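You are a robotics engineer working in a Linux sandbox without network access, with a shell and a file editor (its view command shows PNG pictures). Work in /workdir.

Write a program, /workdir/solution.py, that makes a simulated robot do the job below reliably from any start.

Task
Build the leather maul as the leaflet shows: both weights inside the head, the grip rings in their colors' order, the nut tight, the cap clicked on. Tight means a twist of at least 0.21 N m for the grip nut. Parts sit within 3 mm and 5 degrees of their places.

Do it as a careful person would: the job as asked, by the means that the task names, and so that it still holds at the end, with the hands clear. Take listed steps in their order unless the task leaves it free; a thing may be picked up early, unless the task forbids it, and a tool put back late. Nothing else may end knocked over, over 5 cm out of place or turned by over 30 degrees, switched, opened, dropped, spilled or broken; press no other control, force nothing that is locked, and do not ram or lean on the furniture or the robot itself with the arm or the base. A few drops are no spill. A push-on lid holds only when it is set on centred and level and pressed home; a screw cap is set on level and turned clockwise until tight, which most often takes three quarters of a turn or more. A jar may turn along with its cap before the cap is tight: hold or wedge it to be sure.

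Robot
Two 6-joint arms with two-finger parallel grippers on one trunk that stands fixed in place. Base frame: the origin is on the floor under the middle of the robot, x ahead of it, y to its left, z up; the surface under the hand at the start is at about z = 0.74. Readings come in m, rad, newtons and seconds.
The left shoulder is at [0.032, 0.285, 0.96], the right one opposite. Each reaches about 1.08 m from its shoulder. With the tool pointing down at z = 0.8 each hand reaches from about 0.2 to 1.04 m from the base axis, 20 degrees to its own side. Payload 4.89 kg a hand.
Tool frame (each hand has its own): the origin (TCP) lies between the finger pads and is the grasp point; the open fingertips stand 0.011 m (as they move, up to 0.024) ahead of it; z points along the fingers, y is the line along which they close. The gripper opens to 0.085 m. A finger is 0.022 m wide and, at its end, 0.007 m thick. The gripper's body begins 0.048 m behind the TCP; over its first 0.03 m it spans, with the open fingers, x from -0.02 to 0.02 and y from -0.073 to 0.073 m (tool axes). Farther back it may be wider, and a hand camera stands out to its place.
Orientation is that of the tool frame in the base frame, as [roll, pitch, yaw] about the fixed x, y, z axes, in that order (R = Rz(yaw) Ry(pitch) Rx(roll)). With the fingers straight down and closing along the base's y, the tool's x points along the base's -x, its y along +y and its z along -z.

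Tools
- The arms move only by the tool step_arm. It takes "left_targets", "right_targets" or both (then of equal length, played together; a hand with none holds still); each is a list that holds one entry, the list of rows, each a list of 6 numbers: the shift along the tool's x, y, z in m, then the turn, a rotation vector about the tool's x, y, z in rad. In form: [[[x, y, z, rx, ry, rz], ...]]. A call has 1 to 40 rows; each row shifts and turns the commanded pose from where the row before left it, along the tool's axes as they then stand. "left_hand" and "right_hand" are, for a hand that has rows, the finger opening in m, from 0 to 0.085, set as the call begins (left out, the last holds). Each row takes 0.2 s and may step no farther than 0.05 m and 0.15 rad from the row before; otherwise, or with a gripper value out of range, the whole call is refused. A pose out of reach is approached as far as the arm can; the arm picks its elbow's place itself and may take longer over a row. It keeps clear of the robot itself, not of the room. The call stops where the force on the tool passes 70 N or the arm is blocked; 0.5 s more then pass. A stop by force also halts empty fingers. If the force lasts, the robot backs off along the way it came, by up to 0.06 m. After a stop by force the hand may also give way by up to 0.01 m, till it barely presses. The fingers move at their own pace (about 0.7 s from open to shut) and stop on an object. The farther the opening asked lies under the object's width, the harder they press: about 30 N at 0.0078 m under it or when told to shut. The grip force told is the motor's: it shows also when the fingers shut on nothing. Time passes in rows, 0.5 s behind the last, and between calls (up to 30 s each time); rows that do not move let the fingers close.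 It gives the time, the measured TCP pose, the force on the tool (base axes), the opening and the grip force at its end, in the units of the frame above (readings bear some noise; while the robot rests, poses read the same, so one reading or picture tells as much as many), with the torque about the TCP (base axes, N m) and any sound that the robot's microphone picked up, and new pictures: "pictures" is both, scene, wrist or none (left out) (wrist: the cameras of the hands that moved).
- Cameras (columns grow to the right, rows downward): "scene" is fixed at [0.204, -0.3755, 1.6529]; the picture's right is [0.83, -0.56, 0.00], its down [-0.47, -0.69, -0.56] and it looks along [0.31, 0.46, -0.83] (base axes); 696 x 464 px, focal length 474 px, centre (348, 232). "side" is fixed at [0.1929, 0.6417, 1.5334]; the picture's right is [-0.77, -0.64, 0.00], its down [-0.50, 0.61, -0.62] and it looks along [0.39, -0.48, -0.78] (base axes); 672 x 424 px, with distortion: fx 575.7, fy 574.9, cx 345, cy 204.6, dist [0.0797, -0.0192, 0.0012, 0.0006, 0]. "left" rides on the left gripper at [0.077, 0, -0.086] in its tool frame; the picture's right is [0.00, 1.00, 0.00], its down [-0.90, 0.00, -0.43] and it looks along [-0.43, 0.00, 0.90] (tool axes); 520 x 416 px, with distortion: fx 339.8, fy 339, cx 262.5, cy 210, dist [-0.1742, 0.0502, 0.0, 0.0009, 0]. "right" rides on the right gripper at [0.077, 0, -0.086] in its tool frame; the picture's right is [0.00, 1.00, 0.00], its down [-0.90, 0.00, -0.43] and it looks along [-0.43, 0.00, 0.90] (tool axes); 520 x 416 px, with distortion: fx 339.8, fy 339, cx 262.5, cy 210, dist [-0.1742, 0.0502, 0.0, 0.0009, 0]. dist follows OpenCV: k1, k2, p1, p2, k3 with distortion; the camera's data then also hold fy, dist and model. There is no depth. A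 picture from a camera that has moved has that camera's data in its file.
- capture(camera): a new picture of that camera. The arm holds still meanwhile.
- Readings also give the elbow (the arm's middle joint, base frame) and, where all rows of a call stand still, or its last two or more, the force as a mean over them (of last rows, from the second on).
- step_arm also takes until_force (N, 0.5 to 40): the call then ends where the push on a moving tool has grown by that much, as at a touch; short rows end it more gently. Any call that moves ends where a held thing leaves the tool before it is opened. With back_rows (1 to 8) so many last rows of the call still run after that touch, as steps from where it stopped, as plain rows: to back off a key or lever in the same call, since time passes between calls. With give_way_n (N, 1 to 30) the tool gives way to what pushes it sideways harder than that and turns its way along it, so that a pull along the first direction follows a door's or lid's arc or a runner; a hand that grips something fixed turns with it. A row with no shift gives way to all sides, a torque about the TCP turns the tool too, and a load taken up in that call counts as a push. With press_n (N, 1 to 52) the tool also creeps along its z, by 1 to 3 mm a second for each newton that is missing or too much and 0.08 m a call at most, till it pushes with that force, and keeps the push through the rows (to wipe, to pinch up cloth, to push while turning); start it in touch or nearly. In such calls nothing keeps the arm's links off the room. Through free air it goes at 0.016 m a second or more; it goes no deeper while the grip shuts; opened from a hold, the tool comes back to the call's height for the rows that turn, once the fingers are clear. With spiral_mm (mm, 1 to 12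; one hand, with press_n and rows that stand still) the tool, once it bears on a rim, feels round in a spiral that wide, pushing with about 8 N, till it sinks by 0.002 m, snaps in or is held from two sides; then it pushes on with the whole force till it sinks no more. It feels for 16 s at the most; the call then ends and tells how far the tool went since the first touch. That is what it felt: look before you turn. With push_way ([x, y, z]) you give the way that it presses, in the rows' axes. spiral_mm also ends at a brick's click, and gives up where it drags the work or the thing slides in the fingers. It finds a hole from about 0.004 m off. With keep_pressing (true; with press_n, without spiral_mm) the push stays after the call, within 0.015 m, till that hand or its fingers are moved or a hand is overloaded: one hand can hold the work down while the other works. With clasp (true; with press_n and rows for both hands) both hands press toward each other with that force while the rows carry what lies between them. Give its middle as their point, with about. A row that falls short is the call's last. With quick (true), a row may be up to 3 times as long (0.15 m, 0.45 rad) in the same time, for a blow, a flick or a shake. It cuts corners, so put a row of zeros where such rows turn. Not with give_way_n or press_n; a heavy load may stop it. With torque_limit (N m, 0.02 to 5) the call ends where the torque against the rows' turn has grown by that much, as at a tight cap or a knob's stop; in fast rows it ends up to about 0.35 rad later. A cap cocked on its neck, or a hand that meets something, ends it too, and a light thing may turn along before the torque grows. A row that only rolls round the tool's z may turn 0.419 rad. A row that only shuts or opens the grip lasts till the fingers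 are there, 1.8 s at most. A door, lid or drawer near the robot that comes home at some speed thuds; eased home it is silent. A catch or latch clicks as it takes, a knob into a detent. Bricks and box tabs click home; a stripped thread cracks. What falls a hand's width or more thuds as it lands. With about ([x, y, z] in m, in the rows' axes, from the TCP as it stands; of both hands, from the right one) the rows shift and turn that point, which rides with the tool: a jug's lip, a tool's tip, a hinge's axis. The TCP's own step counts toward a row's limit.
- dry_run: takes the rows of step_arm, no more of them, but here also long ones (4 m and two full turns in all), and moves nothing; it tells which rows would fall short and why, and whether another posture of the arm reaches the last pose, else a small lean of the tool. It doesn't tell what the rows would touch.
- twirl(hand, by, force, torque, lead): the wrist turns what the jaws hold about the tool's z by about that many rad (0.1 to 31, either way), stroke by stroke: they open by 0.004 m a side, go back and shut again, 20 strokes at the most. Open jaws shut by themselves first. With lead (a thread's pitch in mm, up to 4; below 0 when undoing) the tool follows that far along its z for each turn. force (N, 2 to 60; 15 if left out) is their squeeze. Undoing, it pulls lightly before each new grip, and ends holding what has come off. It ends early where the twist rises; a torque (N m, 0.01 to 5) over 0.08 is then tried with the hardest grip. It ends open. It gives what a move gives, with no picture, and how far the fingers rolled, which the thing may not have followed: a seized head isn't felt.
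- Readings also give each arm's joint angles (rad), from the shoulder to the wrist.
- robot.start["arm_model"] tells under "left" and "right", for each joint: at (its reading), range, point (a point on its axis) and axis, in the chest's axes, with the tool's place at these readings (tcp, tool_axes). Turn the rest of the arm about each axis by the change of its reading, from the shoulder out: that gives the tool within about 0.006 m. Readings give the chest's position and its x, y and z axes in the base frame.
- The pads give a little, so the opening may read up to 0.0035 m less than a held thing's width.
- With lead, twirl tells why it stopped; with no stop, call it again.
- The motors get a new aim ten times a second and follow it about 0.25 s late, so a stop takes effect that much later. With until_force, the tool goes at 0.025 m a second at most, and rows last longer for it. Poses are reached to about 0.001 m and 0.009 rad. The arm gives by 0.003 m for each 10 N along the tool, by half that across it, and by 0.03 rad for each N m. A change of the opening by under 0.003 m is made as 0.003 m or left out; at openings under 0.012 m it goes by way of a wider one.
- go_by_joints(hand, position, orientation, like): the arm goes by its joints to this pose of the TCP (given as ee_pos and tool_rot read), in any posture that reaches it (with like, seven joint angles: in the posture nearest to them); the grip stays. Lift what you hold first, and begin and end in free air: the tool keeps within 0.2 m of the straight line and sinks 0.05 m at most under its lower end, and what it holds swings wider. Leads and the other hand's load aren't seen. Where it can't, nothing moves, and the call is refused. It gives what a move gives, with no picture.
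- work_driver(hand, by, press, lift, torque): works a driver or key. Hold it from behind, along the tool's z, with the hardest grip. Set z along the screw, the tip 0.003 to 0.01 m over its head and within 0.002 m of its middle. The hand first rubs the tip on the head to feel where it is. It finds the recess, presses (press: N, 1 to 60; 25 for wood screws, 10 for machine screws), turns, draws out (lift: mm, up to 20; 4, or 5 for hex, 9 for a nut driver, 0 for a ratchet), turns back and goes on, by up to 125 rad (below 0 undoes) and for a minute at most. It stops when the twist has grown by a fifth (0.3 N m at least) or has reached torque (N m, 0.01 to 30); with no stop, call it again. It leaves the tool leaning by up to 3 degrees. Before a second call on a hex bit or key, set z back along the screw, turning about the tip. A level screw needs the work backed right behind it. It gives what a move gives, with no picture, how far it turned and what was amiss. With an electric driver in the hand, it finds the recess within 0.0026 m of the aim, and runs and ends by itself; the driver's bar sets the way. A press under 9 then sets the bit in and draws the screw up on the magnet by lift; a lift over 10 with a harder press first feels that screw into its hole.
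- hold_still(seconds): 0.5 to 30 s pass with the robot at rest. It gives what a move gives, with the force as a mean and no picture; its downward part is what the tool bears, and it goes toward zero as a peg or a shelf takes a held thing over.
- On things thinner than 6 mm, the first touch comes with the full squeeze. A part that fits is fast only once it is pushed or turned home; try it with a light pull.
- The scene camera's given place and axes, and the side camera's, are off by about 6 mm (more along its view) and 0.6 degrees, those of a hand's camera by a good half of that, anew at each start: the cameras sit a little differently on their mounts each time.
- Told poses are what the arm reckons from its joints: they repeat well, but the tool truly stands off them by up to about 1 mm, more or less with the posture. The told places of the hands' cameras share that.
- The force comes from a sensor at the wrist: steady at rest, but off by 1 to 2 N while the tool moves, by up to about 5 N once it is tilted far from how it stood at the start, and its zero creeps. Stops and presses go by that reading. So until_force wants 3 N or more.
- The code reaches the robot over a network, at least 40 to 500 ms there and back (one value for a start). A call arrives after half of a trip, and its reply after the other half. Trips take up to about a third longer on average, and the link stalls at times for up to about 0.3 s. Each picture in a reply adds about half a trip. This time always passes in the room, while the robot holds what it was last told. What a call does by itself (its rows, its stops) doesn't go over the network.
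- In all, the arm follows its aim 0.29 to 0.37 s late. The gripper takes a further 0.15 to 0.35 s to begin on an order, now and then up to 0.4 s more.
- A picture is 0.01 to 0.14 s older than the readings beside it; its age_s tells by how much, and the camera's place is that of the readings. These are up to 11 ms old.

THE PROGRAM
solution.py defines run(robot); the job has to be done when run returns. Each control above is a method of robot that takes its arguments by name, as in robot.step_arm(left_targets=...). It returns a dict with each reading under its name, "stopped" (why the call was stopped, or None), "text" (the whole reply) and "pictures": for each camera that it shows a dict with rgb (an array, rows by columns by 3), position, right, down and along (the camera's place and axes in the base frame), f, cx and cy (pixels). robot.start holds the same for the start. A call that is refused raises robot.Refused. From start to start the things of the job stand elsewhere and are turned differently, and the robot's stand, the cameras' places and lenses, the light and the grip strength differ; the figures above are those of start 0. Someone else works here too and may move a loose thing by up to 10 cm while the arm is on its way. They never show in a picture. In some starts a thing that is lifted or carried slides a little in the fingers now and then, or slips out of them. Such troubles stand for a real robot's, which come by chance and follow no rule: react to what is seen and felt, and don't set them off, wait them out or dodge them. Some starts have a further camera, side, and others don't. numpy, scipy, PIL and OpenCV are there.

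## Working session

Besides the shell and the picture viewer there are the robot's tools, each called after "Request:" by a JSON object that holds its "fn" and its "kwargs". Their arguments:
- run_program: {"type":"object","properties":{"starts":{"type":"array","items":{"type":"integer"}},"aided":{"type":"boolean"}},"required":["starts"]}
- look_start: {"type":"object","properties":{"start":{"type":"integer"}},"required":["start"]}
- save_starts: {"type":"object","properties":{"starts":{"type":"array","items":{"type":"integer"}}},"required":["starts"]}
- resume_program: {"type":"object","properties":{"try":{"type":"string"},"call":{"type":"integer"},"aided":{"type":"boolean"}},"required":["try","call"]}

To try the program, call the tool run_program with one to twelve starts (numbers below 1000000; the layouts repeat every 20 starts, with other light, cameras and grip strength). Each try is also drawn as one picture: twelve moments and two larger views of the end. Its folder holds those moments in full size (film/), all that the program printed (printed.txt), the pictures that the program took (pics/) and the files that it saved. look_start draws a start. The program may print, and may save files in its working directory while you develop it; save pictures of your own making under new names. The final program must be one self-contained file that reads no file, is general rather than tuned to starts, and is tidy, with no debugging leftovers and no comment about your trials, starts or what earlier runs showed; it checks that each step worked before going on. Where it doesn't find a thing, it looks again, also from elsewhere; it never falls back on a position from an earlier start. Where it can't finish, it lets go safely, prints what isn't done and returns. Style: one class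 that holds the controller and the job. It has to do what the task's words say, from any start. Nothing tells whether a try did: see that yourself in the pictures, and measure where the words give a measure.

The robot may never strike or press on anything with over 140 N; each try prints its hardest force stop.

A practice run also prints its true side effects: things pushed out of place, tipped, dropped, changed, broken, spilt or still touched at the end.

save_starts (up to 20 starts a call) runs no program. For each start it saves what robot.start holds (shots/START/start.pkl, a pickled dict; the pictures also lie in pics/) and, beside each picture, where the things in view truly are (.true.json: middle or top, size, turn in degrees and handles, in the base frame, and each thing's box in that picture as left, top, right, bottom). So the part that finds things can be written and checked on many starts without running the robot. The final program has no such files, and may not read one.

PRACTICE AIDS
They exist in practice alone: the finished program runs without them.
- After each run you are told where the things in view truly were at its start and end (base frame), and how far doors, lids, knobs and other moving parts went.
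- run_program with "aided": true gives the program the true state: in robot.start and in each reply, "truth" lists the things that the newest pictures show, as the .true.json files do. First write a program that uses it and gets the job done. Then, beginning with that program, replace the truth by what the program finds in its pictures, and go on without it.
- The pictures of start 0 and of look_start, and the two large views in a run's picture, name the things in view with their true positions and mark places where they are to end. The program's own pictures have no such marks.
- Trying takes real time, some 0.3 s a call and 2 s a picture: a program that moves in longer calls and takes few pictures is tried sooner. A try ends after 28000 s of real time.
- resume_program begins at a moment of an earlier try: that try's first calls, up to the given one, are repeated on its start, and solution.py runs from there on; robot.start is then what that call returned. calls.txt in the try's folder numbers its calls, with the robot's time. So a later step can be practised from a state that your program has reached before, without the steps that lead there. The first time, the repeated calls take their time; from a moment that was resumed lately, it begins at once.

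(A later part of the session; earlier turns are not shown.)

```bash
cd /workdir; ls; ls dev; wc -l dev/p*.py; cat dev/mk.sh; cat dev/tests.py | head -50
```

```text
dev
pics
runs
shots
solution.py
start0
tmp
aided1.py
aided2.py
aided_full.py
base.py
cam.py
e1.py
e2.py
e3.py
e4.py
fake.py
final_A.py
lint.py
mk.sh
mont.py
nutx.py
off.py
p0_head.py
p1_motion.py
p2_vision.py
p3_find.py
p4_look.py
p5_plan.py
p6_job.py
tests.py
wrap.py
  135 dev/p0_head.py
  295 dev/p1_motion.py
  282 dev/p2_vision.py
  271 dev/p3_find.py
  169 dev/p4_look.py
  153 dev/p5_plan.py
  328 dev/p6_job.py
 1633 total
#!/bin/sh
# usage: mk.sh dev [resume.pkl] | final
cd /workdir; cat dev/p[0-9]_*.py > solution.py
if [ "$1" = dev ]; then cat dev/wrap.py dev/tests.py >> solution.py; echo "RESUME='$2'" >> solution.py; fi
python3 -c "import ast;ast.parse(open('/workdir/solution.py').read())"
STOP={}
TESTS={0:[('lay','head')],1:[('lay','cap')],12:[('lay','nut')],3:[('lay','collar'),('lay','pommel')],6:[('lay','red ring'),('lay','black ring')],
8:[('flip','head')],9:[('flip','cap')],10:[('flip','nut')],11:[('lay','cap'),('lay','head')],13:[('flip','nut')],16:[('lay','nut'),('lay','weight')]}
```

```bash
cd /workdir; cat dev/p0_head.py dev/p1_motion.py
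```

```text
"""Builds the leather maul: weights, head, collar, grip rings, pommel disc, nut and cap."""

import re
from collections import Counter
from contextlib import suppress
from functools import cache
from types import SimpleNamespace

import cv2
import numpy as np
from numpy.lib.stride_tricks import sliding_window_view
from scipy import ndimage
from scipy.optimize import least_squares
from scipy.spatial.distance import cdist
from scipy.spatial.transform import Rotation

AHEAD, LEFT, UP = np.eye(3)
HANDS = ("left", "right")
SIDE = {"left": 1.0, "right": -1.0}

ORDER = ("weight", "weight", "head", "collar",
         "black ring", "brown ring", "cream ring", "red ring",
         "red ring", "cream ring", "brown ring", "black ring",
         "pommel", "nut", "cap")

# The section of each kind of part as (radius, height) in mm, from its underside round to its top.
RING = ((5.4, 0), (16.85, 0.1), (16.85, 13.2), (5.4, 13.33))
SECTIONS = {
    "core": ((0, 0), (28, 0), (28, 7.2), (27.2, 8), (5, 8), (5, 190), (4, 192), (4, 201), (3, 202),
             (3, 221), (2.2, 222), (0, 222)),
    "weight": ((5.4, 0.9), (6.3, 0), (14, 0), (14.9, 0.9), (14.9, 19.1), (14, 20), (6.3, 20), (5.4, 19.1)),
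    "head": ((16, 0), (26, 0), (27.8, 1.8), (25.5, 58.2), (23.5, 60), (5.3, 60)),
    "collar": ((6.1, 0), (19.1, 0), (19.8, 0.7), (19.8, 9.2), (19.1, 10), (6.1, 10)),
    "black ring": RING,
    "brown ring": RING,
    "cream ring": RING,
    "red ring": RING,
    "pommel": ((6.2, 0), (18.8, 0), (19.3, 0.5), (19.2, 8.8), (18.4, 10), (6.2, 10)),
    "nut": ((4.6, 0), (9, 0), (13.8, 5), (13.9, 13.8), (12.9, 15), (4.6, 15)),
    "cap": ((3, 0), (10.4, 0), (10.9, 0.5), (11, 10.1), (9.4, 12.9), (6, 15.1), (0, 16)),
}
# How plainly a corner of a section shows where both its sides face the camera, by its index.
CREASES = {
    "core": {3: 0.5, 10: 0.5},
    "weight": {0: 0.7, 1: 1.0, 2: 0.7, 3: 0.7, 4: 0.7, 5: 0.7, 6: 1.0, 7: 0.7},
    "head": {0: 1.0, 1: 0.3, 4: 0.3, 5: 1.0},
    "collar": {0: 1.0, 1: 0.4, 4: 0.4, 5: 1.0},
    "black ring": {0: 0.4, 1: 0.1, 2: 0.1, 3: 0.4},
    "brown ring": {0: 1.0, 1: 0.4, 2: 0.4, 3: 1.0},
    "cream ring": {0: 1.0, 1: 0.4, 2: 0.4, 3: 1.0},
    "red ring": {0: 1.0, 1: 0.4, 2: 0.4, 3: 1.0},
    "pommel": {0: 1.0, 1: 0.5, 4: 0.5, 5: 1.0},
    "nut": {0: 1.0, 1: 0.5, 4: 0.5, 5: 1.0},
    "cap": {0: 0.4},
}
# Colours are logs of green, of red over green and of blue over green: the board's, how far it varies
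# within one camera, and the range of each kind's against the board's.
BOARD_TINT = np.array([4.9, -0.03, 0.07])
BOARD_SPREAD = np.array([0.5, 0.07, 0.09])
BRASS = ((-1.0, 0.05, -0.9), (0.75, 0.55, -0.35))
BRIGHT_STEEL = ((-0.8, 0.0, -0.15), (0.8, 0.24, -0.03))
COLOURS = {
    "core": BRIGHT_STEEL,
    "weight": ((-0.8, 0.08, -0.04), (0.3, 0.17, 0.04)),
    "head": ((0.1, 0.05, -0.2), (0.85, 0.16, -0.09)),
    "collar": BRASS,
    "black ring": ((-1.8, 0.08, -0.16), (-0.8, 0.2, -0.04)),
    "brown ring": ((-1.3, 0.54, -0.7), (-0.4, 0.68, -0.42)),
    "cream ring": ((-0.2, 0.1, -0.36), (0.55, 0.25, -0.26)),
    "red ring": ((-1.7, 1.0, -0.2), (-0.8, 1.45, -0.08)),
    "pommel": BRIGHT_STEEL,
    "nut": BRASS,
    "cap": ((-1.4, 0.05, -0.1), (-0.25, 0.15, -0.02)),
}
# The ratings at which a part counts as found at all, and as plainly upright.
LEAST_RATING = 0.39
PLAIN_RATING = {"core": LEAST_RATING, "weight": 0.52, "cap": 0.7}
ONE_WAY_UP = ("core", "head", "nut", "cap")
RADIUS = {kind: max(r for r, _ in section) / 1000 for kind, section in SECTIONS.items()}
HEIGHT = {kind: max(h for _, h in section) / 1000 for kind, section in SECTIONS.items()}
FOOT_HEIGHT = 0.008
ROD_RADIUS = 0.005
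HEAVY = ("weight", "head", "collar")
GRIP_HEIGHT = {"core": 0.052, "head": 0.033, "cap": 0.004}
THREAD_TOP = 0.2035
THREAD_END = 0.1947
THREAD_LEAD_MM = 1.25
CAP_DEPTH = 0.0085
NUT_TORQUE = 0.3
LEAST_TWIST = 0.21

# The middle and the half sizes of the area that the hands look over when they haven't seen the board yet.
WORK_AREA = np.array([[0.7, 0.0], [0.2, 0.5]])
TABLE_HEIGHT = 0.74
BOARD_THICKNESS = 0.012
LEAFLET_LEAN = np.radians(25)
WALL_BEHIND = 0.18

TILE = 56

MAX_OPENING = 0.085
MIN_GAP = 0.006
PLAY = 0.014
HOLD_OPENING = 0.072
MAX_SLIDE = 0.05
ATTEMPTS = 7
YAWS = np.radians(np.arange(-195, 196, 15))
PALM_EDGE = np.array([0.02, 0.0, -0.048])
BOX_CORNERS = np.array(list(np.ndindex(2, 2, 2)), bool)
HAND_BALLS = np.array([[0, 0, 0, 0.04], [0, 0.035, -0.055, 0.045], [0, -0.035, -0.055, 0.045],
                       [0, 0, -0.1, 0.06], [0.083, 0, -0.098, 0.025]])


class Trouble(Exception):
    """A step did not work; the text says which."""


class MaulBuilder:
    """The controller and the job.

    A hand's pose is (x, y, z, yaw, lean). The fingers always close level; lean is 0 with the
    fingers straight down and grows as the hand tips over with its camera going up.
    A part has a kind, a base (the middle of its underside) and an axis.
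    """

    def __init__(self, robot):
        self.robot, self.state = robot, robot.start
        self.eye = {hand: (robot.start["pictures"][hand]["position"] - self.tool(hand)[0]) @ self.tool(hand)[1]
                    for hand in HANDS}
        self.mount, self.board_tint, self.sightings = {}, {}, []
        self.board = SimpleNamespace(top=TABLE_HEIGHT + BOARD_THICKNESS, axes=np.eye(2),
                                     centre=WORK_AREA[0], half=WORK_AREA[1])
        self.core, self.parts, self.held, self.lost_near = None, [], {}, None
        self.built, self.nut_height, self.tight = 0, THREAD_TOP, False

    # ------------------------------------------------------------------ arms

    @staticmethod
    def axes(pose):
        """The tool's axes, as columns, for a pose."""
        turn = Rotation.from_euler("yz", [pose[4], pose[3]]).as_matrix()
        return turn * [-1.0, 1.0, -1.0]

    @staticmethod
    def shifted(pose, by):
        """The pose moved by a vector."""
        return np.r_[pose[:3] + by, pose[3:]]

    @staticmethod
    def at_height(pose, z):
        return np.r_[pose[:2], z, pose[3:]]

    def tool(self, hand):
        """The measured place and axes of a tool."""
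        turn = Rotation.from_euler("xyz", self.state[hand + "_tool_rot"]).as_matrix()
        return np.array(self.state[hand + "_ee_pos"], float), turn

    def pose(self, hand):
        """The measured pose; the joints tell how many whole turns its yaw has made."""
        place, turn = self.tool(hand)
        model = self.robot.start["arm_model"][hand]
        about = (np.arctan2(-model["tool_axes"][1][0], model["tool_axes"][1][1])
                 + (self.joints(hand) - model["at"]) @ np.array(model["axis"])[:, 2])
        yaw = np.arctan2(-turn[0, 1], turn[1, 1])
        yaw += 2 * np.pi * np.round((about - yaw) / (2 * np.pi))
        return np.r_[place, yaw, np.arctan2(turn[2, 0], -turn[2, 2])]

    def opening(self, hand):
        return self.state[hand + "_opening"]

    @staticmethod
    def between(poses, step, turn):
        """Poses along the legs of a way, no farther apart than step and turn."""
        out = []
        for a, b in zip(poses, poses[1:]):
            need = max(np.linalg.norm(b[:3] - a[:3]) / step, np.linalg.norm(b[3:] - a[3:]) / turn)
            count = int(np.ceil(need - 1e-6))
            out += [a + (b - a) * (i + 1) / count for i in range(count)]
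        return out

    def call(self, control, **arguments):
        """Works one of the robot's controls and tells why it stopped, or None. A refusal leaves fresh readings."""
        try:
            self.state = control(**arguments)
        except self.robot.Refused as refusal:
            self.state = self.robot.hold_still(seconds=0.5)
            raise Trouble(str(refusal)) from refusal
        return self.state["stopped"]

    def command(self, hand, rows, opening=None, **options):
        """One call of step_arm; tells why it stopped, or None."""
        options[hand + "_targets"] = [[[float(v) for v in row] for row in rows]]
        if opening is not None:
            options[hand + "_hand"] = float(np.clip(opening, 0.0, MAX_OPENING))
        return self.call(self.robot.step_arm, **options)

    def move(self, hand, way, opening=None, step=0.045, **options):
        """Moves through the poses of a way; tells why it stopped short, or None."""
        place, axes = self.tool(hand)
        rows = []
        for pose in self.between([self.pose(hand), *way], step, 0.13):
            goal = self.axes(pose)
            rows.append(np.r_[axes.T @ (pose[:3] - place), Rotation.from_matrix(axes.T @ goal).as_rotvec()])
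            place, axes = pose[:3], goal
        for first in range(0, len(rows), 40):
            stopped = self.command(hand, rows[first:first + 40], opening, **options)
            if stopped:
                return stopped
        return None

    def feel(self, hand, way, force=4.0):
        """Moves slowly through a way till the hand meets something; tells whether it did."""
        return bool(self.move(hand, way, step=0.005, until_force=force))

    def set_opening(self, hand, opening):
        self.command(hand, np.zeros((2, 6)), opening)

    def chain(self, hand, joints):
        """Joint points, joint axes, tool place and tool axes of an arm, in the base frame."""
        model = self.robot.start["arm_model"][hand]
        turn = np.array(self.robot.start["chest axes"]).T
        shift = np.array(self.robot.start["chest position"])
        turns = Rotation.from_rotvec(np.array(model["axis"]) * (joints - model["at"])[:, None]).as_matrix()
        points, directions = [], []
        for point, axis, own in zip(np.array(model["point"]), np.array(model["axis"]), turns):
            points.append(turn @ point + shift)
            directions.append(turn @ axis)
            turn = turn @ own
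            shift = points[-1] - turn @ point
        return (np.array(points), np.array(directions), turn @ model["tcp"] + shift,
                turn @ np.array(model["tool_axes"]).T)

    def joints(self, hand):
        return np.array(self.state[hand + "_joint angles"], float)

    def solve(self, hand, pose, joints, spare=0.2):
        """Joint angles for a pose, found from nearby ones; None if elbow or wrist lack so many rad to spare."""
        goal = self.axes(pose)
        for _ in range(12):
            points, directions, place, axes = self.chain(hand, joints)
            miss = np.r_[pose[:3] - place, Rotation.from_matrix(goal @ axes.T).as_rotvec()]
            if np.abs(miss).max() < 5e-4:
                break
            jacobian = np.vstack([np.cross(directions, place - points).T, directions.T])
            change = jacobian.T @ np.linalg.solve(jacobian @ jacobian.T + 1e-6 * np.eye(6), miss)
            joints = joints + change * min(1.0, 0.4 / np.abs(change).max())
        else:
            return None
        low, high = np.array(self.robot.start["arm_model"][hand]["range"]).T
        inside = np.all(((joints > low + spare / 3) & (joints < high - spare / 3)) | (low == high))
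        return joints if inside and min(joints[3], np.sin(joints[5])) > spare else None

    # ------------------------------------------------------------- clearance

    @staticmethod
    def reach(opening):
        """How far the fingertips stand ahead of the TCP."""
        return np.interp(opening, [0.010, 0.022, 0.035, 0.045, 0.056, 0.071, 0.085],
                         [0.0246, 0.024, 0.023, 0.0217, 0.0196, 0.0162, 0.011])

    def hand_boxes(self, opening):
        """The hand as boxes in the tool frame: low corners, high corners. The two pads come first."""
        half, tip = opening / 2, self.reach(opening)
        fingers = [((-0.011, half, tip - 0.0375), (0.011, half + 0.008, tip)),
                   ((-0.014, half - 0.002, tip - 0.052), (0.014, half + 0.030, tip - 0.031)),
                   ((-0.019, min(half, 0.5 * half + 0.006), -0.085), (0.019, 0.058 + 0.36 * half, tip - 0.05))]
        boxes = []
        for low, high in fingers:
            boxes += [(low, high), ((low[0], -high[1], low[2]), (high[0], -low[1], high[2]))]
        boxes += [((-0.020, -0.045, -0.100), (0.020, 0.045, -0.048)),
                  ((-0.035, -0.035, -0.140), (0.035, 0.035, -0.098)),
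                  ((-0.057, -0.017, -0.118), (-0.030, 0.017, -0.079)),
                  ((0.035, -0.007, -0.125), (0.070, 0.007, -0.098)),
                  ((0.064, -0.014, -0.115), (0.093, 0.014, -0.080)),
                  ((0.090, -0.014, -0.110), (0.102, 0.014, -0.090))]
        boxes = np.array(boxes)
        return boxes[:, 0], boxes[:, 1]

    def arm_balls(self, hand, pose, joints):
        """Balls (x, y, z, radius) that cover the wrist and, given joint angles, the arm."""
        along = self.axes(pose)[:, 2]
        links = [(pose[:3] - 0.135 * along, pose[:3] - 0.275 * along, 0.043)]
        if joints is not None:
            points = self.chain(hand, joints)[0]
            wrist, inward = pose[:3] - 0.242 * along, points[5] - points[4]
            links += [(wrist, points[5] + 0.2 * (points[5] - wrist), 0.045),
                      (points[5], points[4] - 0.2 * inward, 0.047),
                      (points[4], points[3], 0.052)]
        balls = []
        for a, b, radius in links:
            count = int(np.linalg.norm(b - a) / 0.025) + 2
            balls.append(np.c_[np.linspace(a, b, count), np.full(count, radius)])
        return np.vstack(balls)

    @staticmethod
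    def across(axis):
        """Two unit vectors square to an axis (or to each of many) and to each other."""
        first = np.cross(axis, np.where(np.abs(axis[..., :1]) < 0.8, [1.0, 0.0, 0.0], [0.0, 1.0, 0.0]))
        first /= np.linalg.norm(first, axis=-1, keepdims=True)
        return first, np.cross(axis, first)

    def part_points(self, part):
        """Points and balls (x, y, z, radius) over a part's surface."""
        radius, height = RADIUS[part.kind], FOOT_HEIGHT if part.kind == "core" else HEIGHT[part.kind]
        u, v = self.across(part.axis)
        angles = np.linspace(0, 2 * np.pi, int(radius / 0.001), endpoint=False)
        circle = np.outer(np.cos(angles), u) + np.outer(np.sin(angles), v)
        rings = [(radius, h) for h in np.linspace(0, height, int(height / 0.01) + 2)]
        points = np.vstack([part.base + r * circle + h * part.axis
                            for r, h in [*rings, (radius / 2, 0), (radius / 2, height)]])
        rod = np.arange(HEIGHT[part.kind] - ROD_RADIUS, height, -0.004)
        return np.vstack([np.c_[points, np.zeros(len(points))],
                          np.c_[part.base + np.outer(rod, part.axis), np.full(len(rod), ROD_RADIUS)]])

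    def obstacles(self, but=None):
        """Points and balls over all known parts but one."""
        return np.vstack([np.zeros((0, 4)), *[self.part_points(part) for part in self.bodies(but)]])

    def board_margin(self, points):
        """How far inside the board's outline points lie; below 0 outside."""
        local = (np.asarray(points)[..., :2] - self.board.centre) @ self.board.axes
        return np.min(self.board.half - np.abs(local), axis=-1)

    def ground(self, points, slack=0.0):
        """The height of the board or the table under points."""
        return np.where(self.board_margin(points) > -slack, self.board.top, self.board.top - BOARD_THICKNESS)

    def behind(self, points):
        """How far points lie behind the board's far edge."""
        return (points[..., :2] - self.board.centre) @ self.board.axes[:, 0] - self.board.half[0]

    def back_margin(self, points):
        """How far points stay in front of the leaflet, which leans back behind the board, and the wall."""
        behind = self.behind(points)
        height = np.maximum(points[..., 2] - self.board.top, 0.0)
        return np.minimum(np.sin(LEAFLET_LEAN) * height - np.cos(LEAFLET_LEAN) * behind, WALL_BEHIND - behind)

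    def gap(self, hand, pose, opening, obstacles, joints=None, load=None):
        """The room that the hand, its load and, given joint angles, the arm have to spare."""
        axes = self.axes(pose)
        low, high = self.hand_boxes(opening)
        corners = np.where(BOX_CORNERS, high[:, None], low[:, None]) @ axes.T + pose[:3]
        balls = self.arm_balls(hand, pose, joints)
        rest = corners[2:].reshape(-1, 3)
        gaps = [np.min(rest[:, 2] - self.ground(rest, 0.02)) + 0.004,
                np.min(balls[:, 2] - balls[:, 3]) - self.board.top - 0.005]
        if load is not None:
            balls = np.vstack([balls, np.c_[load[:, :3] @ axes.T + pose[:3], load[:, 3]]])
        gaps += [np.min(self.back_margin(corners)), np.min(self.back_margin(balls[:, :3]) - balls[:, 3]) - 0.005]
        near = obstacles[np.linalg.norm(obstacles[:, :3] - pose[:3] + 0.05 * axes[:, 2], axis=1) < 0.17]
        if len(near):
            local = ((near[:, :3] - pose[:3]) @ axes)[:, None]
            outside = np.linalg.norm(np.maximum(np.maximum(low - local, local - high), 0.0), axis=2)
            spare = (outside - near[:, 3:]).min(axis=0)
            gaps += [2 * spare[:2].min(), spare[2:].min()]
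        others = obstacles[obstacles[:, 2] > np.min(balls[:, 2] - balls[:, 3]) - 0.03]
        if len(others):
            gaps.append(np.min(cdist(balls[:, :3], others[:, :3]) - balls[:, 3:] - others[:, 3]) - 0.004)
        if joints is not None:
            other = self.other(hand)
            there = self.pose(other)
            theirs = np.vstack([self.arm_balls(other, there, self.joints(other)), self.hand_balls(there)])
            ours = np.vstack([balls, self.hand_balls(pose)])
            gaps.append(np.min(cdist(ours[:, :3], theirs[:, :3]) - ours[:, 3:] - theirs[:, 3]) - 0.01)
        return min(gaps)

    def pad_height(self, pose, opening):
        """How high over the board or the table the pads stay while they shut from an opening to 0.014 less."""
        points = np.array([(x, side * y, self.reach(width) - back) for width in (opening, opening - 0.014)
                           for y in (width / 2, width / 2 + 0.008) for side in (-1, 1)
                           for x in np.linspace(-0.011, 0.011, 7) for back in (0.0, 0.007, 0.015)])
        points = points @ self.axes(pose).T + pose[:3]
        return np.min(points[:, 2] - self.ground(points, 0.002))

    def hand_balls(self, pose):
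        return np.c_[HAND_BALLS[:, :3] @ self.axes(pose).T + pose[:3], HAND_BALLS[:, 3]]

    @staticmethod
    def other(hand):
        return HANDS[1 - HANDS.index(hand)]

    def way_gap(self, hand, way, opening, obstacles, load=None, start=None):
        """The least room along a way and the joint angles at its end; (-1, None) if the arm can't follow.

        A way may begin nearer the arm's limits than it goes on, so that a hand can leave where it was sent.
        """
        first, joints = start or (self.pose(hand), self.joints(hand))
        least = 1.0
        for count, pose in enumerate(self.between([first, *way], 0.02, 0.12)):
            joints = self.solve(hand, pose, joints, min(0.2 + 0.03 * count, 0.33))
            if joints is None:
                return -1.0, None
            least = min(least, self.gap(hand, pose, opening, obstacles, joints, load))
            if least < 0:
                return least, None
        return least, joints

    def safe_height(self):
        """A height of the TCP at which a hand passes over the rod."""
        return self.board.top + HEIGHT["core"] + 0.055

    def route(self, hand, goal, opening, obstacles, load=None, start=None):
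        """A clear way to a pose, over the rod's height: the way and the joint angles at its end, or None."""
        first, joints = start or (self.pose(hand), self.joints(hand))
        hangs = 0.0 if load is None else -np.min(load[:, :3] @ self.axes(goal)[2]) - 0.025
        height = max(self.safe_height() + max(hangs, 0.0), goal[2])
        rise, over = self.at_height(first, max(height, first[2])), self.at_height(goal, height)
        for pose in self.between([first, rise], 0.04, 0.12):
            joints = self.solve(hand, pose, joints)
            if joints is None:
                return None
        middle = np.r_[(rise[:4] + over[:4]) / 2, 0.0]
        for way in ([over, goal], [middle, over, goal]):
            least, end = self.way_gap(hand, way, opening, obstacles, load, (rise, joints))
            if least >= MIN_GAP:
                return [rise, *way], end
        return None

    def rise(self, hand):
        """Takes a hand straight up over the rod's height."""
        here = self.pose(hand)
        if here[2] < self.safe_height() - 0.003:
            self.move(hand, [self.at_height(here, self.safe_height())])

    def park(self, hand):
        """Takes a hand up and out to its own side."""
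        goal = np.array([0.50, 0.47 * SIDE[hand], self.safe_height() + 0.04, 0.0, 0.0])
        if np.linalg.norm(self.pose(hand) - goal) > 0.03:
            self.rise(hand)
            self.move(hand, [goal])
```

```bash
cd /workdir; cat dev/p6_job.py
```

```text
    # -------------------------------------------------------------- handling

    def here(self, hand):
        return self.pose(hand), self.joints(hand)

    def go(self, hand, way, opening=None):
        """Moves through free air, all the way and with what the hand holds."""
        stopped = self.move(hand, way, opening)
        self.check_hold(hand)
        if stopped:
            raise Trouble(f"the {hand} hand was stopped on its way")

    def descend(self, hand, way, opening=None):
        """Moves through a way whose last leg goes down among the things, and feels along that leg."""
        self.go(hand, way[:-1], opening)
        met = self.feel(hand, way[-1:], force=8)
        self.check_hold(hand)
        if met:
            raise Trouble(f"the {hand} hand met something on its way down")

    def check_hold(self, hand):
        """Makes sure that a hand still has its part."""
        held = self.held.get(hand)
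        if held is None:
            return
        if self.opening(hand) < self.width(held.kind) - 0.005 or "left the tool" in self.state["text"]:
            del self.held[hand]
            self.lost_near = self.pose(hand)[:3]
            self.set_opening(hand, self.width(held.kind) + PLAY)
            raise Trouble(f"the {held.kind} slipped out of the fingers")

    def pick(self, part, hand, way):
        """Takes a loose part, looking at it from just above and again between the fingers."""
        pose, width = way[-1], self.width(part.kind)
        opening = width + (0.035 if part.kind == "core" else PLAY)
        self.descend(hand, [*way[:-1], self.shifted(pose, 0.06 * UP)], opening)
        for clearance in (0.03, 0.0):
            view = self.look(hand)
            if not self.review(view, part):
                raise Trouble(f"the {part.kind} is no longer where it was")
            self.calibrate(hand)
            seen = self.polish([view], part, self.bodies(part), span=0.002)
            pose = self.grasp(seen, *pose[3:])
            if self.feel(hand, [self.shifted(pose, clearance * UP), pose], force=8):
                self.lost_near = part.base
                raise Trouble(f"the fingers met something beside the {part.kind}")
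        self.set_opening(hand, 0.0)
        self.forget(part)
        if abs(self.opening(hand) - width + 0.0007) > 0.0035:
            self.set_opening(hand, max(opening, self.opening(hand) + 0.006))
            self.lost_near = part.base
            raise Trouble(f"the fingers did not shut on the {part.kind}")
        self.held[hand] = self.as_held(seen, *self.tool(hand))

    def release(self, hand):
        """Opens the fingers just clear of the held part; gives back the part where it then is."""
        part = self.in_base(self.held.pop(hand), *self.tool(hand))
        self.set_opening(hand, self.width(part.kind) + PLAY)
        return part

    def set_down(self, hand):
        """Puts a held part on a free spot of the board, or else straight down."""
        way = self.plan_set_down(hand, self.held[hand], self.obstacles(), self.here(hand))
        if way:
            self.descend(hand, [*way[:-1], self.shifted(way[-1], 0.015 * UP)])
        self.feel(hand, [self.at_height(self.pose(hand), way[-1][2] - 0.004 if way else TABLE_HEIGHT)])
        self.check_hold(hand)
        part = self.release(hand)
        axis = UP if part.axis[2] > 0.7 else np.r_[part.axis[:2], 0.0] / np.hypot(*part.axis[:2])
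        self.enter(self.settled(part.kind, self.middle(part), axis))
        self.rise(hand)

    def relocate(self, parts):
        """Moves the first of some parts that can be taken to a free spot, and stands it up there."""
        for part in parts:
            leans = (0, 15, 30, -15, 45) if part.axis[2] > 0.99 else (20, 0, 35, -20, -35, 45, -45, 55)
            plan = self.plan_pick(part, leans, self.plan_stand_up) or self.plan_pick(part, leans, self.plan_set_down)
            if plan:
                self.pick(part, *plan)
                self.set_down(plan[0])
                return
        self.forget(parts[0])
        self.lost_near = parts[0].base
        raise Trouble(f"no hand can take the {parts[0].kind}")

    def let_go(self):
        """Puts down what the hands hold and takes them up."""
        for hand in HANDS:
            for _ in range(2):
                with suppress(Trouble):
                    if hand in self.held:
                        self.set_down(hand)
                    self.rise(hand)
            self.held.pop(hand, None)

    # --------------------------------------------------------------- the job

    def aim(self, hand):
        """Takes the held part over the rod's tip and measures both; gives the yaw and the height to let go at."""
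        for _ in range(3):
            plan = self.plan_thread(hand, self.held[hand], self.obstacles(), self.here(hand))
            if plan is None:
                break
            self.go(hand, plan[0])
            view, stood = self.look(hand), self.core.base
            self.check_hold(hand)
            held, score = self.fit_held(view, self.held[hand])
            if score < 0.3:
                raise Trouble(f"the {held.kind} lies askew in the fingers")
            self.held[hand] = held
            if not self.fit_maul(view, [self.in_base(held, *view.tool)]):
                self.set_down(hand)
                self.find_maul()
                raise Trouble("the maul was not to be seen under the hand")
            if np.linalg.norm(self.core.base - stood) < 0.008:
                return plan[0][-1], plan[1]
        raise Trouble(f"the {ORDER[self.built]} could not be brought to the rod")

    def lower(self, hand, yaw, height, aside=0.0):
        """Lowers the held part along the rod toward a height; gives the height at which it met something, or None."""
        held, off = self.held[hand], aside * np.r_[np.cos(yaw), np.sin(yaw), 0.0]
        heights = [HEIGHT["core"] + 0.005, height - (0.004 if height < self.seat(self.built) + 0.001 else 0.0)]
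        poses = [self.holding(held, self.on_rod(z) + off, yaw) for z in heights]
        met = self.feel(hand, [pose for pose in poses if pose[2] < self.pose(hand)[2]])
        self.check_hold(hand)
        return self.in_base(held, *self.tool(hand)).base[2] - self.core.base[2] if met else None

    def rod_in_sight(self, hand):
        """Whether the maul is still under the hand that has lowered a part onto it."""
        view = self.look(hand)
        others = [self.in_base(self.held[hand], *view.tool)]
        parts = self.slide(view, self.maul(), self.grid(AHEAD, LEFT, 0.003, 0.0005), others)
        return self.score(view, parts, others) > 0.25

    def thread(self, hand):
        """Puts the held part on the rod, as far down as the hand can take it; gives the look pose."""
        kind = self.held[hand].kind
        for tries, aside in enumerate((0.0, 0.0, 0.001, -0.001, 0.0)):
            look, height = self.aim(hand)
            self.go(hand, [self.holding(self.held[hand], self.on_rod(HEIGHT["core"] + z), look[3])
                           for z in (0.03, 0.012)])
            met = self.lower(hand, look[3], height, aside)
            if met is None:
                if self.rod_in_sight(hand):
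                    return look
            elif met < max(height + 0.004, HEIGHT["core"] - (0.015 if tries else 0.1)):
                return look
        raise Trouble(f"the {kind} does not go on the rod")

    def seat_part(self, hand, look):
        """Lets the threaded part go and sees that it reaches its seat; takes it further down if it hangs."""
        kind, seat = ORDER[self.built], self.seat(self.built)
        for _ in range(3):
            self.release(hand)
            self.rise(hand)
            self.go(hand, [look])
            view = self.look(hand)
            self.fit_maul(view, more=1)
            height, score = self.height_on_rod(view, kind, seat - 0.004, HEIGHT["core"] + 0.002)
            if score < 0.3:
                self.lost_near = self.core.base
                raise Trouble(f"the {kind} is not to be seen on the rod")
            if height < seat + 0.007 or score < 0.5:
                return
            part = self.part(kind, self.on_rod(height))
            pose = self.grasp(part, *look[3:])
            self.go(hand, [self.at_height(pose, max(look[2], pose[2] + 0.03))])
            self.feel(hand, [pose], force=8)
            self.set_opening(hand, 0.0)
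            self.held[hand] = self.as_held(part, *self.tool(hand))
            self.lower(hand, look[3], max(seat, height - 0.03))
        raise Trouble(f"the {kind} hangs on the rod above its seat")

    def click_on(self, hand):
        """Presses the held cap home on the rod's tip, till it snaps or holds against a light pull."""
        heard = self.state["text"]
        for force in (16, 24, 32):
            self.command(hand, np.zeros((6, 6)), press_n=force)
            if re.search("snap|click", heard + self.state["text"]):
                return
        if not self.feel(hand, [self.shifted(self.pose(hand), 0.006 * UP)]):
            raise Trouble("the cap does not click on")
        self.command(hand, np.zeros((6, 6)), press_n=16)

    def add_next(self):
        """One go at the next part: puts it on, or else moves it or a neighbour to where a hand can take it."""
        kind = ORDER[self.built]
        parts = sorted((part for part in self.parts if part.kind == kind), key=lambda part: -part.axis[2])
        leans = (53,) if kind in HEAVY else (0,) if kind == "cap" else (0, 15, -15, 53, 30)
        for part in parts:
            plan = part.axis[2] > 0.99 and self.plan_pick(part, leans, self.plan_thread)
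            if plan:
                self.pick(part, *plan)
                look = self.thread(plan[0])
                if kind == "cap":
                    self.click_on(plan[0])
                self.seat_part(plan[0], look)
                self.built += 1
                return
        beside = [part for part in self.parts if np.linalg.norm(part.base - parts[0].base) < 0.09]
        self.relocate(parts + sorted(beside, key=lambda part: np.linalg.norm(part.base - parts[0].base))[1:])

    def tighten(self):
        """Screws the nut down and tight while the other hand holds the maul by its foot."""
        self.find_maul()
        plan = self.plan_hold()
        if plan is None:
            raise Trouble("the hands can't both get at the maul")
        turner, way = plan
        holder = self.other(turner)
        self.descend(holder, way[:-1], HOLD_OPENING)
        try:
            if self.feel(holder, way[-1:], force=6):
                raise Trouble("the hand that is to hold the maul met something")
            self.set_opening(holder, 0.0)
            if abs(self.opening(holder) - 2 * RADIUS["core"]) > 0.004:
                raise Trouble("the fingers did not shut on the maul's foot")
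            self.screw(turner)
        finally:
            self.set_opening(turner, self.width("nut") + PLAY)
            self.park(turner)
            self.set_opening(holder, HOLD_OPENING)
            self.move(holder, way[-2:-1])

    def measure_nut(self, hand):
        """Takes a hand up over the nut and sees how high on the rod that stands."""
        self.set_opening(hand, self.width("nut") + PLAY)
        self.rise(hand)
        self.go(hand, [self.at_height(self.nut_grasp(), self.safe_height())])
        view = self.look(hand)
        found = self.fit_maul(view, more=-1)
        height, score = self.height_on_rod(view, "nut", THREAD_END - 0.004, HEIGHT["core"])
        if not found or score < 0.4:
            raise Trouble("the nut is not to be seen under the hand")
        self.nut_height = height

    def twirl(self, hand):
        """Gives the nut two turns at most; tells the twist that it resisted with, or 0 if it ran free."""
        try:
            self.call(self.robot.twirl, hand=hand, by=4 * np.pi, force=15, torque=NUT_TORQUE, lead=THREAD_LEAD_MM)
        except Trouble:
            return 0.0
        if "rose to the torque" in self.state["text"]:
            return NUT_TORQUE
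        slipped = re.search(r"at about ([\d.]+) N m", self.state["text"])
        return float(slipped.group(1)) if slipped else 0.0

    def pull_tight(self, hand):
        """Turns the nut on in small steps under the hardest grip; tells the greatest twist that it bore at rest."""
        rest, twist = self.state[hand + "_wrist_torque"][2], 0.0
        self.set_opening(hand, 0.0)
        for _ in range(24):
            if twist >= NUT_TORQUE or self.command(hand, np.outer([1, 0, 0], [0, 0, 0, 0, 0, 0.07])):
                break
            twist = max(twist, self.state[hand + "_wrist_torque"][2] - rest)
        return twist

    def work_nut(self, hand, stroke):
        """Takes a hand down to the nut, works a stroke on it and sees where that leaves it; tells the twist."""
        if self.feel(hand, [self.nut_grasp()], force=6):
            raise Trouble("the fingers met something beside the nut")
        twist = stroke(hand)
        self.measure_nut(hand)
        return twist

    def screw(self, hand):
        """Turns the nut till it is down and bears the twist aimed at or, if the pads slip, the least one twice."""
        self.measure_nut(hand)
        passed = 0
        for _ in range(10):
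            twist = self.work_nut(hand, self.twirl)
            if self.nut_height < THREAD_END + 0.0025:
                borne = self.work_nut(hand, self.pull_tight)
                passed += max(twist, borne) >= LEAST_TWIST
                if borne >= NUT_TORQUE or passed > 1:
                    self.tight = True
                    return
        raise Trouble("the nut does not come tight")

    def needed(self):
        """What the next step needs and whose place isn't known, or None."""
        if self.core is None:
            return "core"
        return None if any(part.kind == ORDER[self.built] for part in self.parts) else ORDER[self.built]

    def take_step(self):
        """Looks for whatever is lost, then has one go at what comes next."""
        if self.lost_near is not None or self.needed():
            self.search()
        if self.needed():
            raise Trouble(f"the {self.needed()} is not to be found")
        if self.core.axis[2] < 0.99:
            self.relocate([self.core])
        elif ORDER[self.built] == "cap" and not self.tight:
            self.tighten()
        else:
            self.add_next()

    def assemble(self):
        """Takes step after step, each a few times at most, with free hands after whatever goes wrong."""
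        tries, reasons = Counter(), {}
        while self.built < len(ORDER):
            stage = (self.built, self.tight)
            tries[stage] += 1
            if tries[stage] > ATTEMPTS:
                raise Trouble(reasons.get(stage, f"no hand can take the {ORDER[self.built]} to the rod"))
            try:
                self.take_step()
            except Trouble as trouble:
                reasons[stage] = str(trouble)
                self.let_go()

    def build(self):
        """Does the whole job and takes the hands clear; where it can't, it says what is left."""
        try:
            self.survey()
            self.assemble()
        except Trouble as trouble:
            left = [*ORDER[self.built:], *([] if self.tight else ["tightening the nut"])]
            print(f"Not finished: {trouble}. Still to do: {', '.join(left)}.")
        for hand in HANDS:
            with suppress(Trouble):
                self.park(hand)


def run(robot):
    MaulBuilder(robot).build()
```

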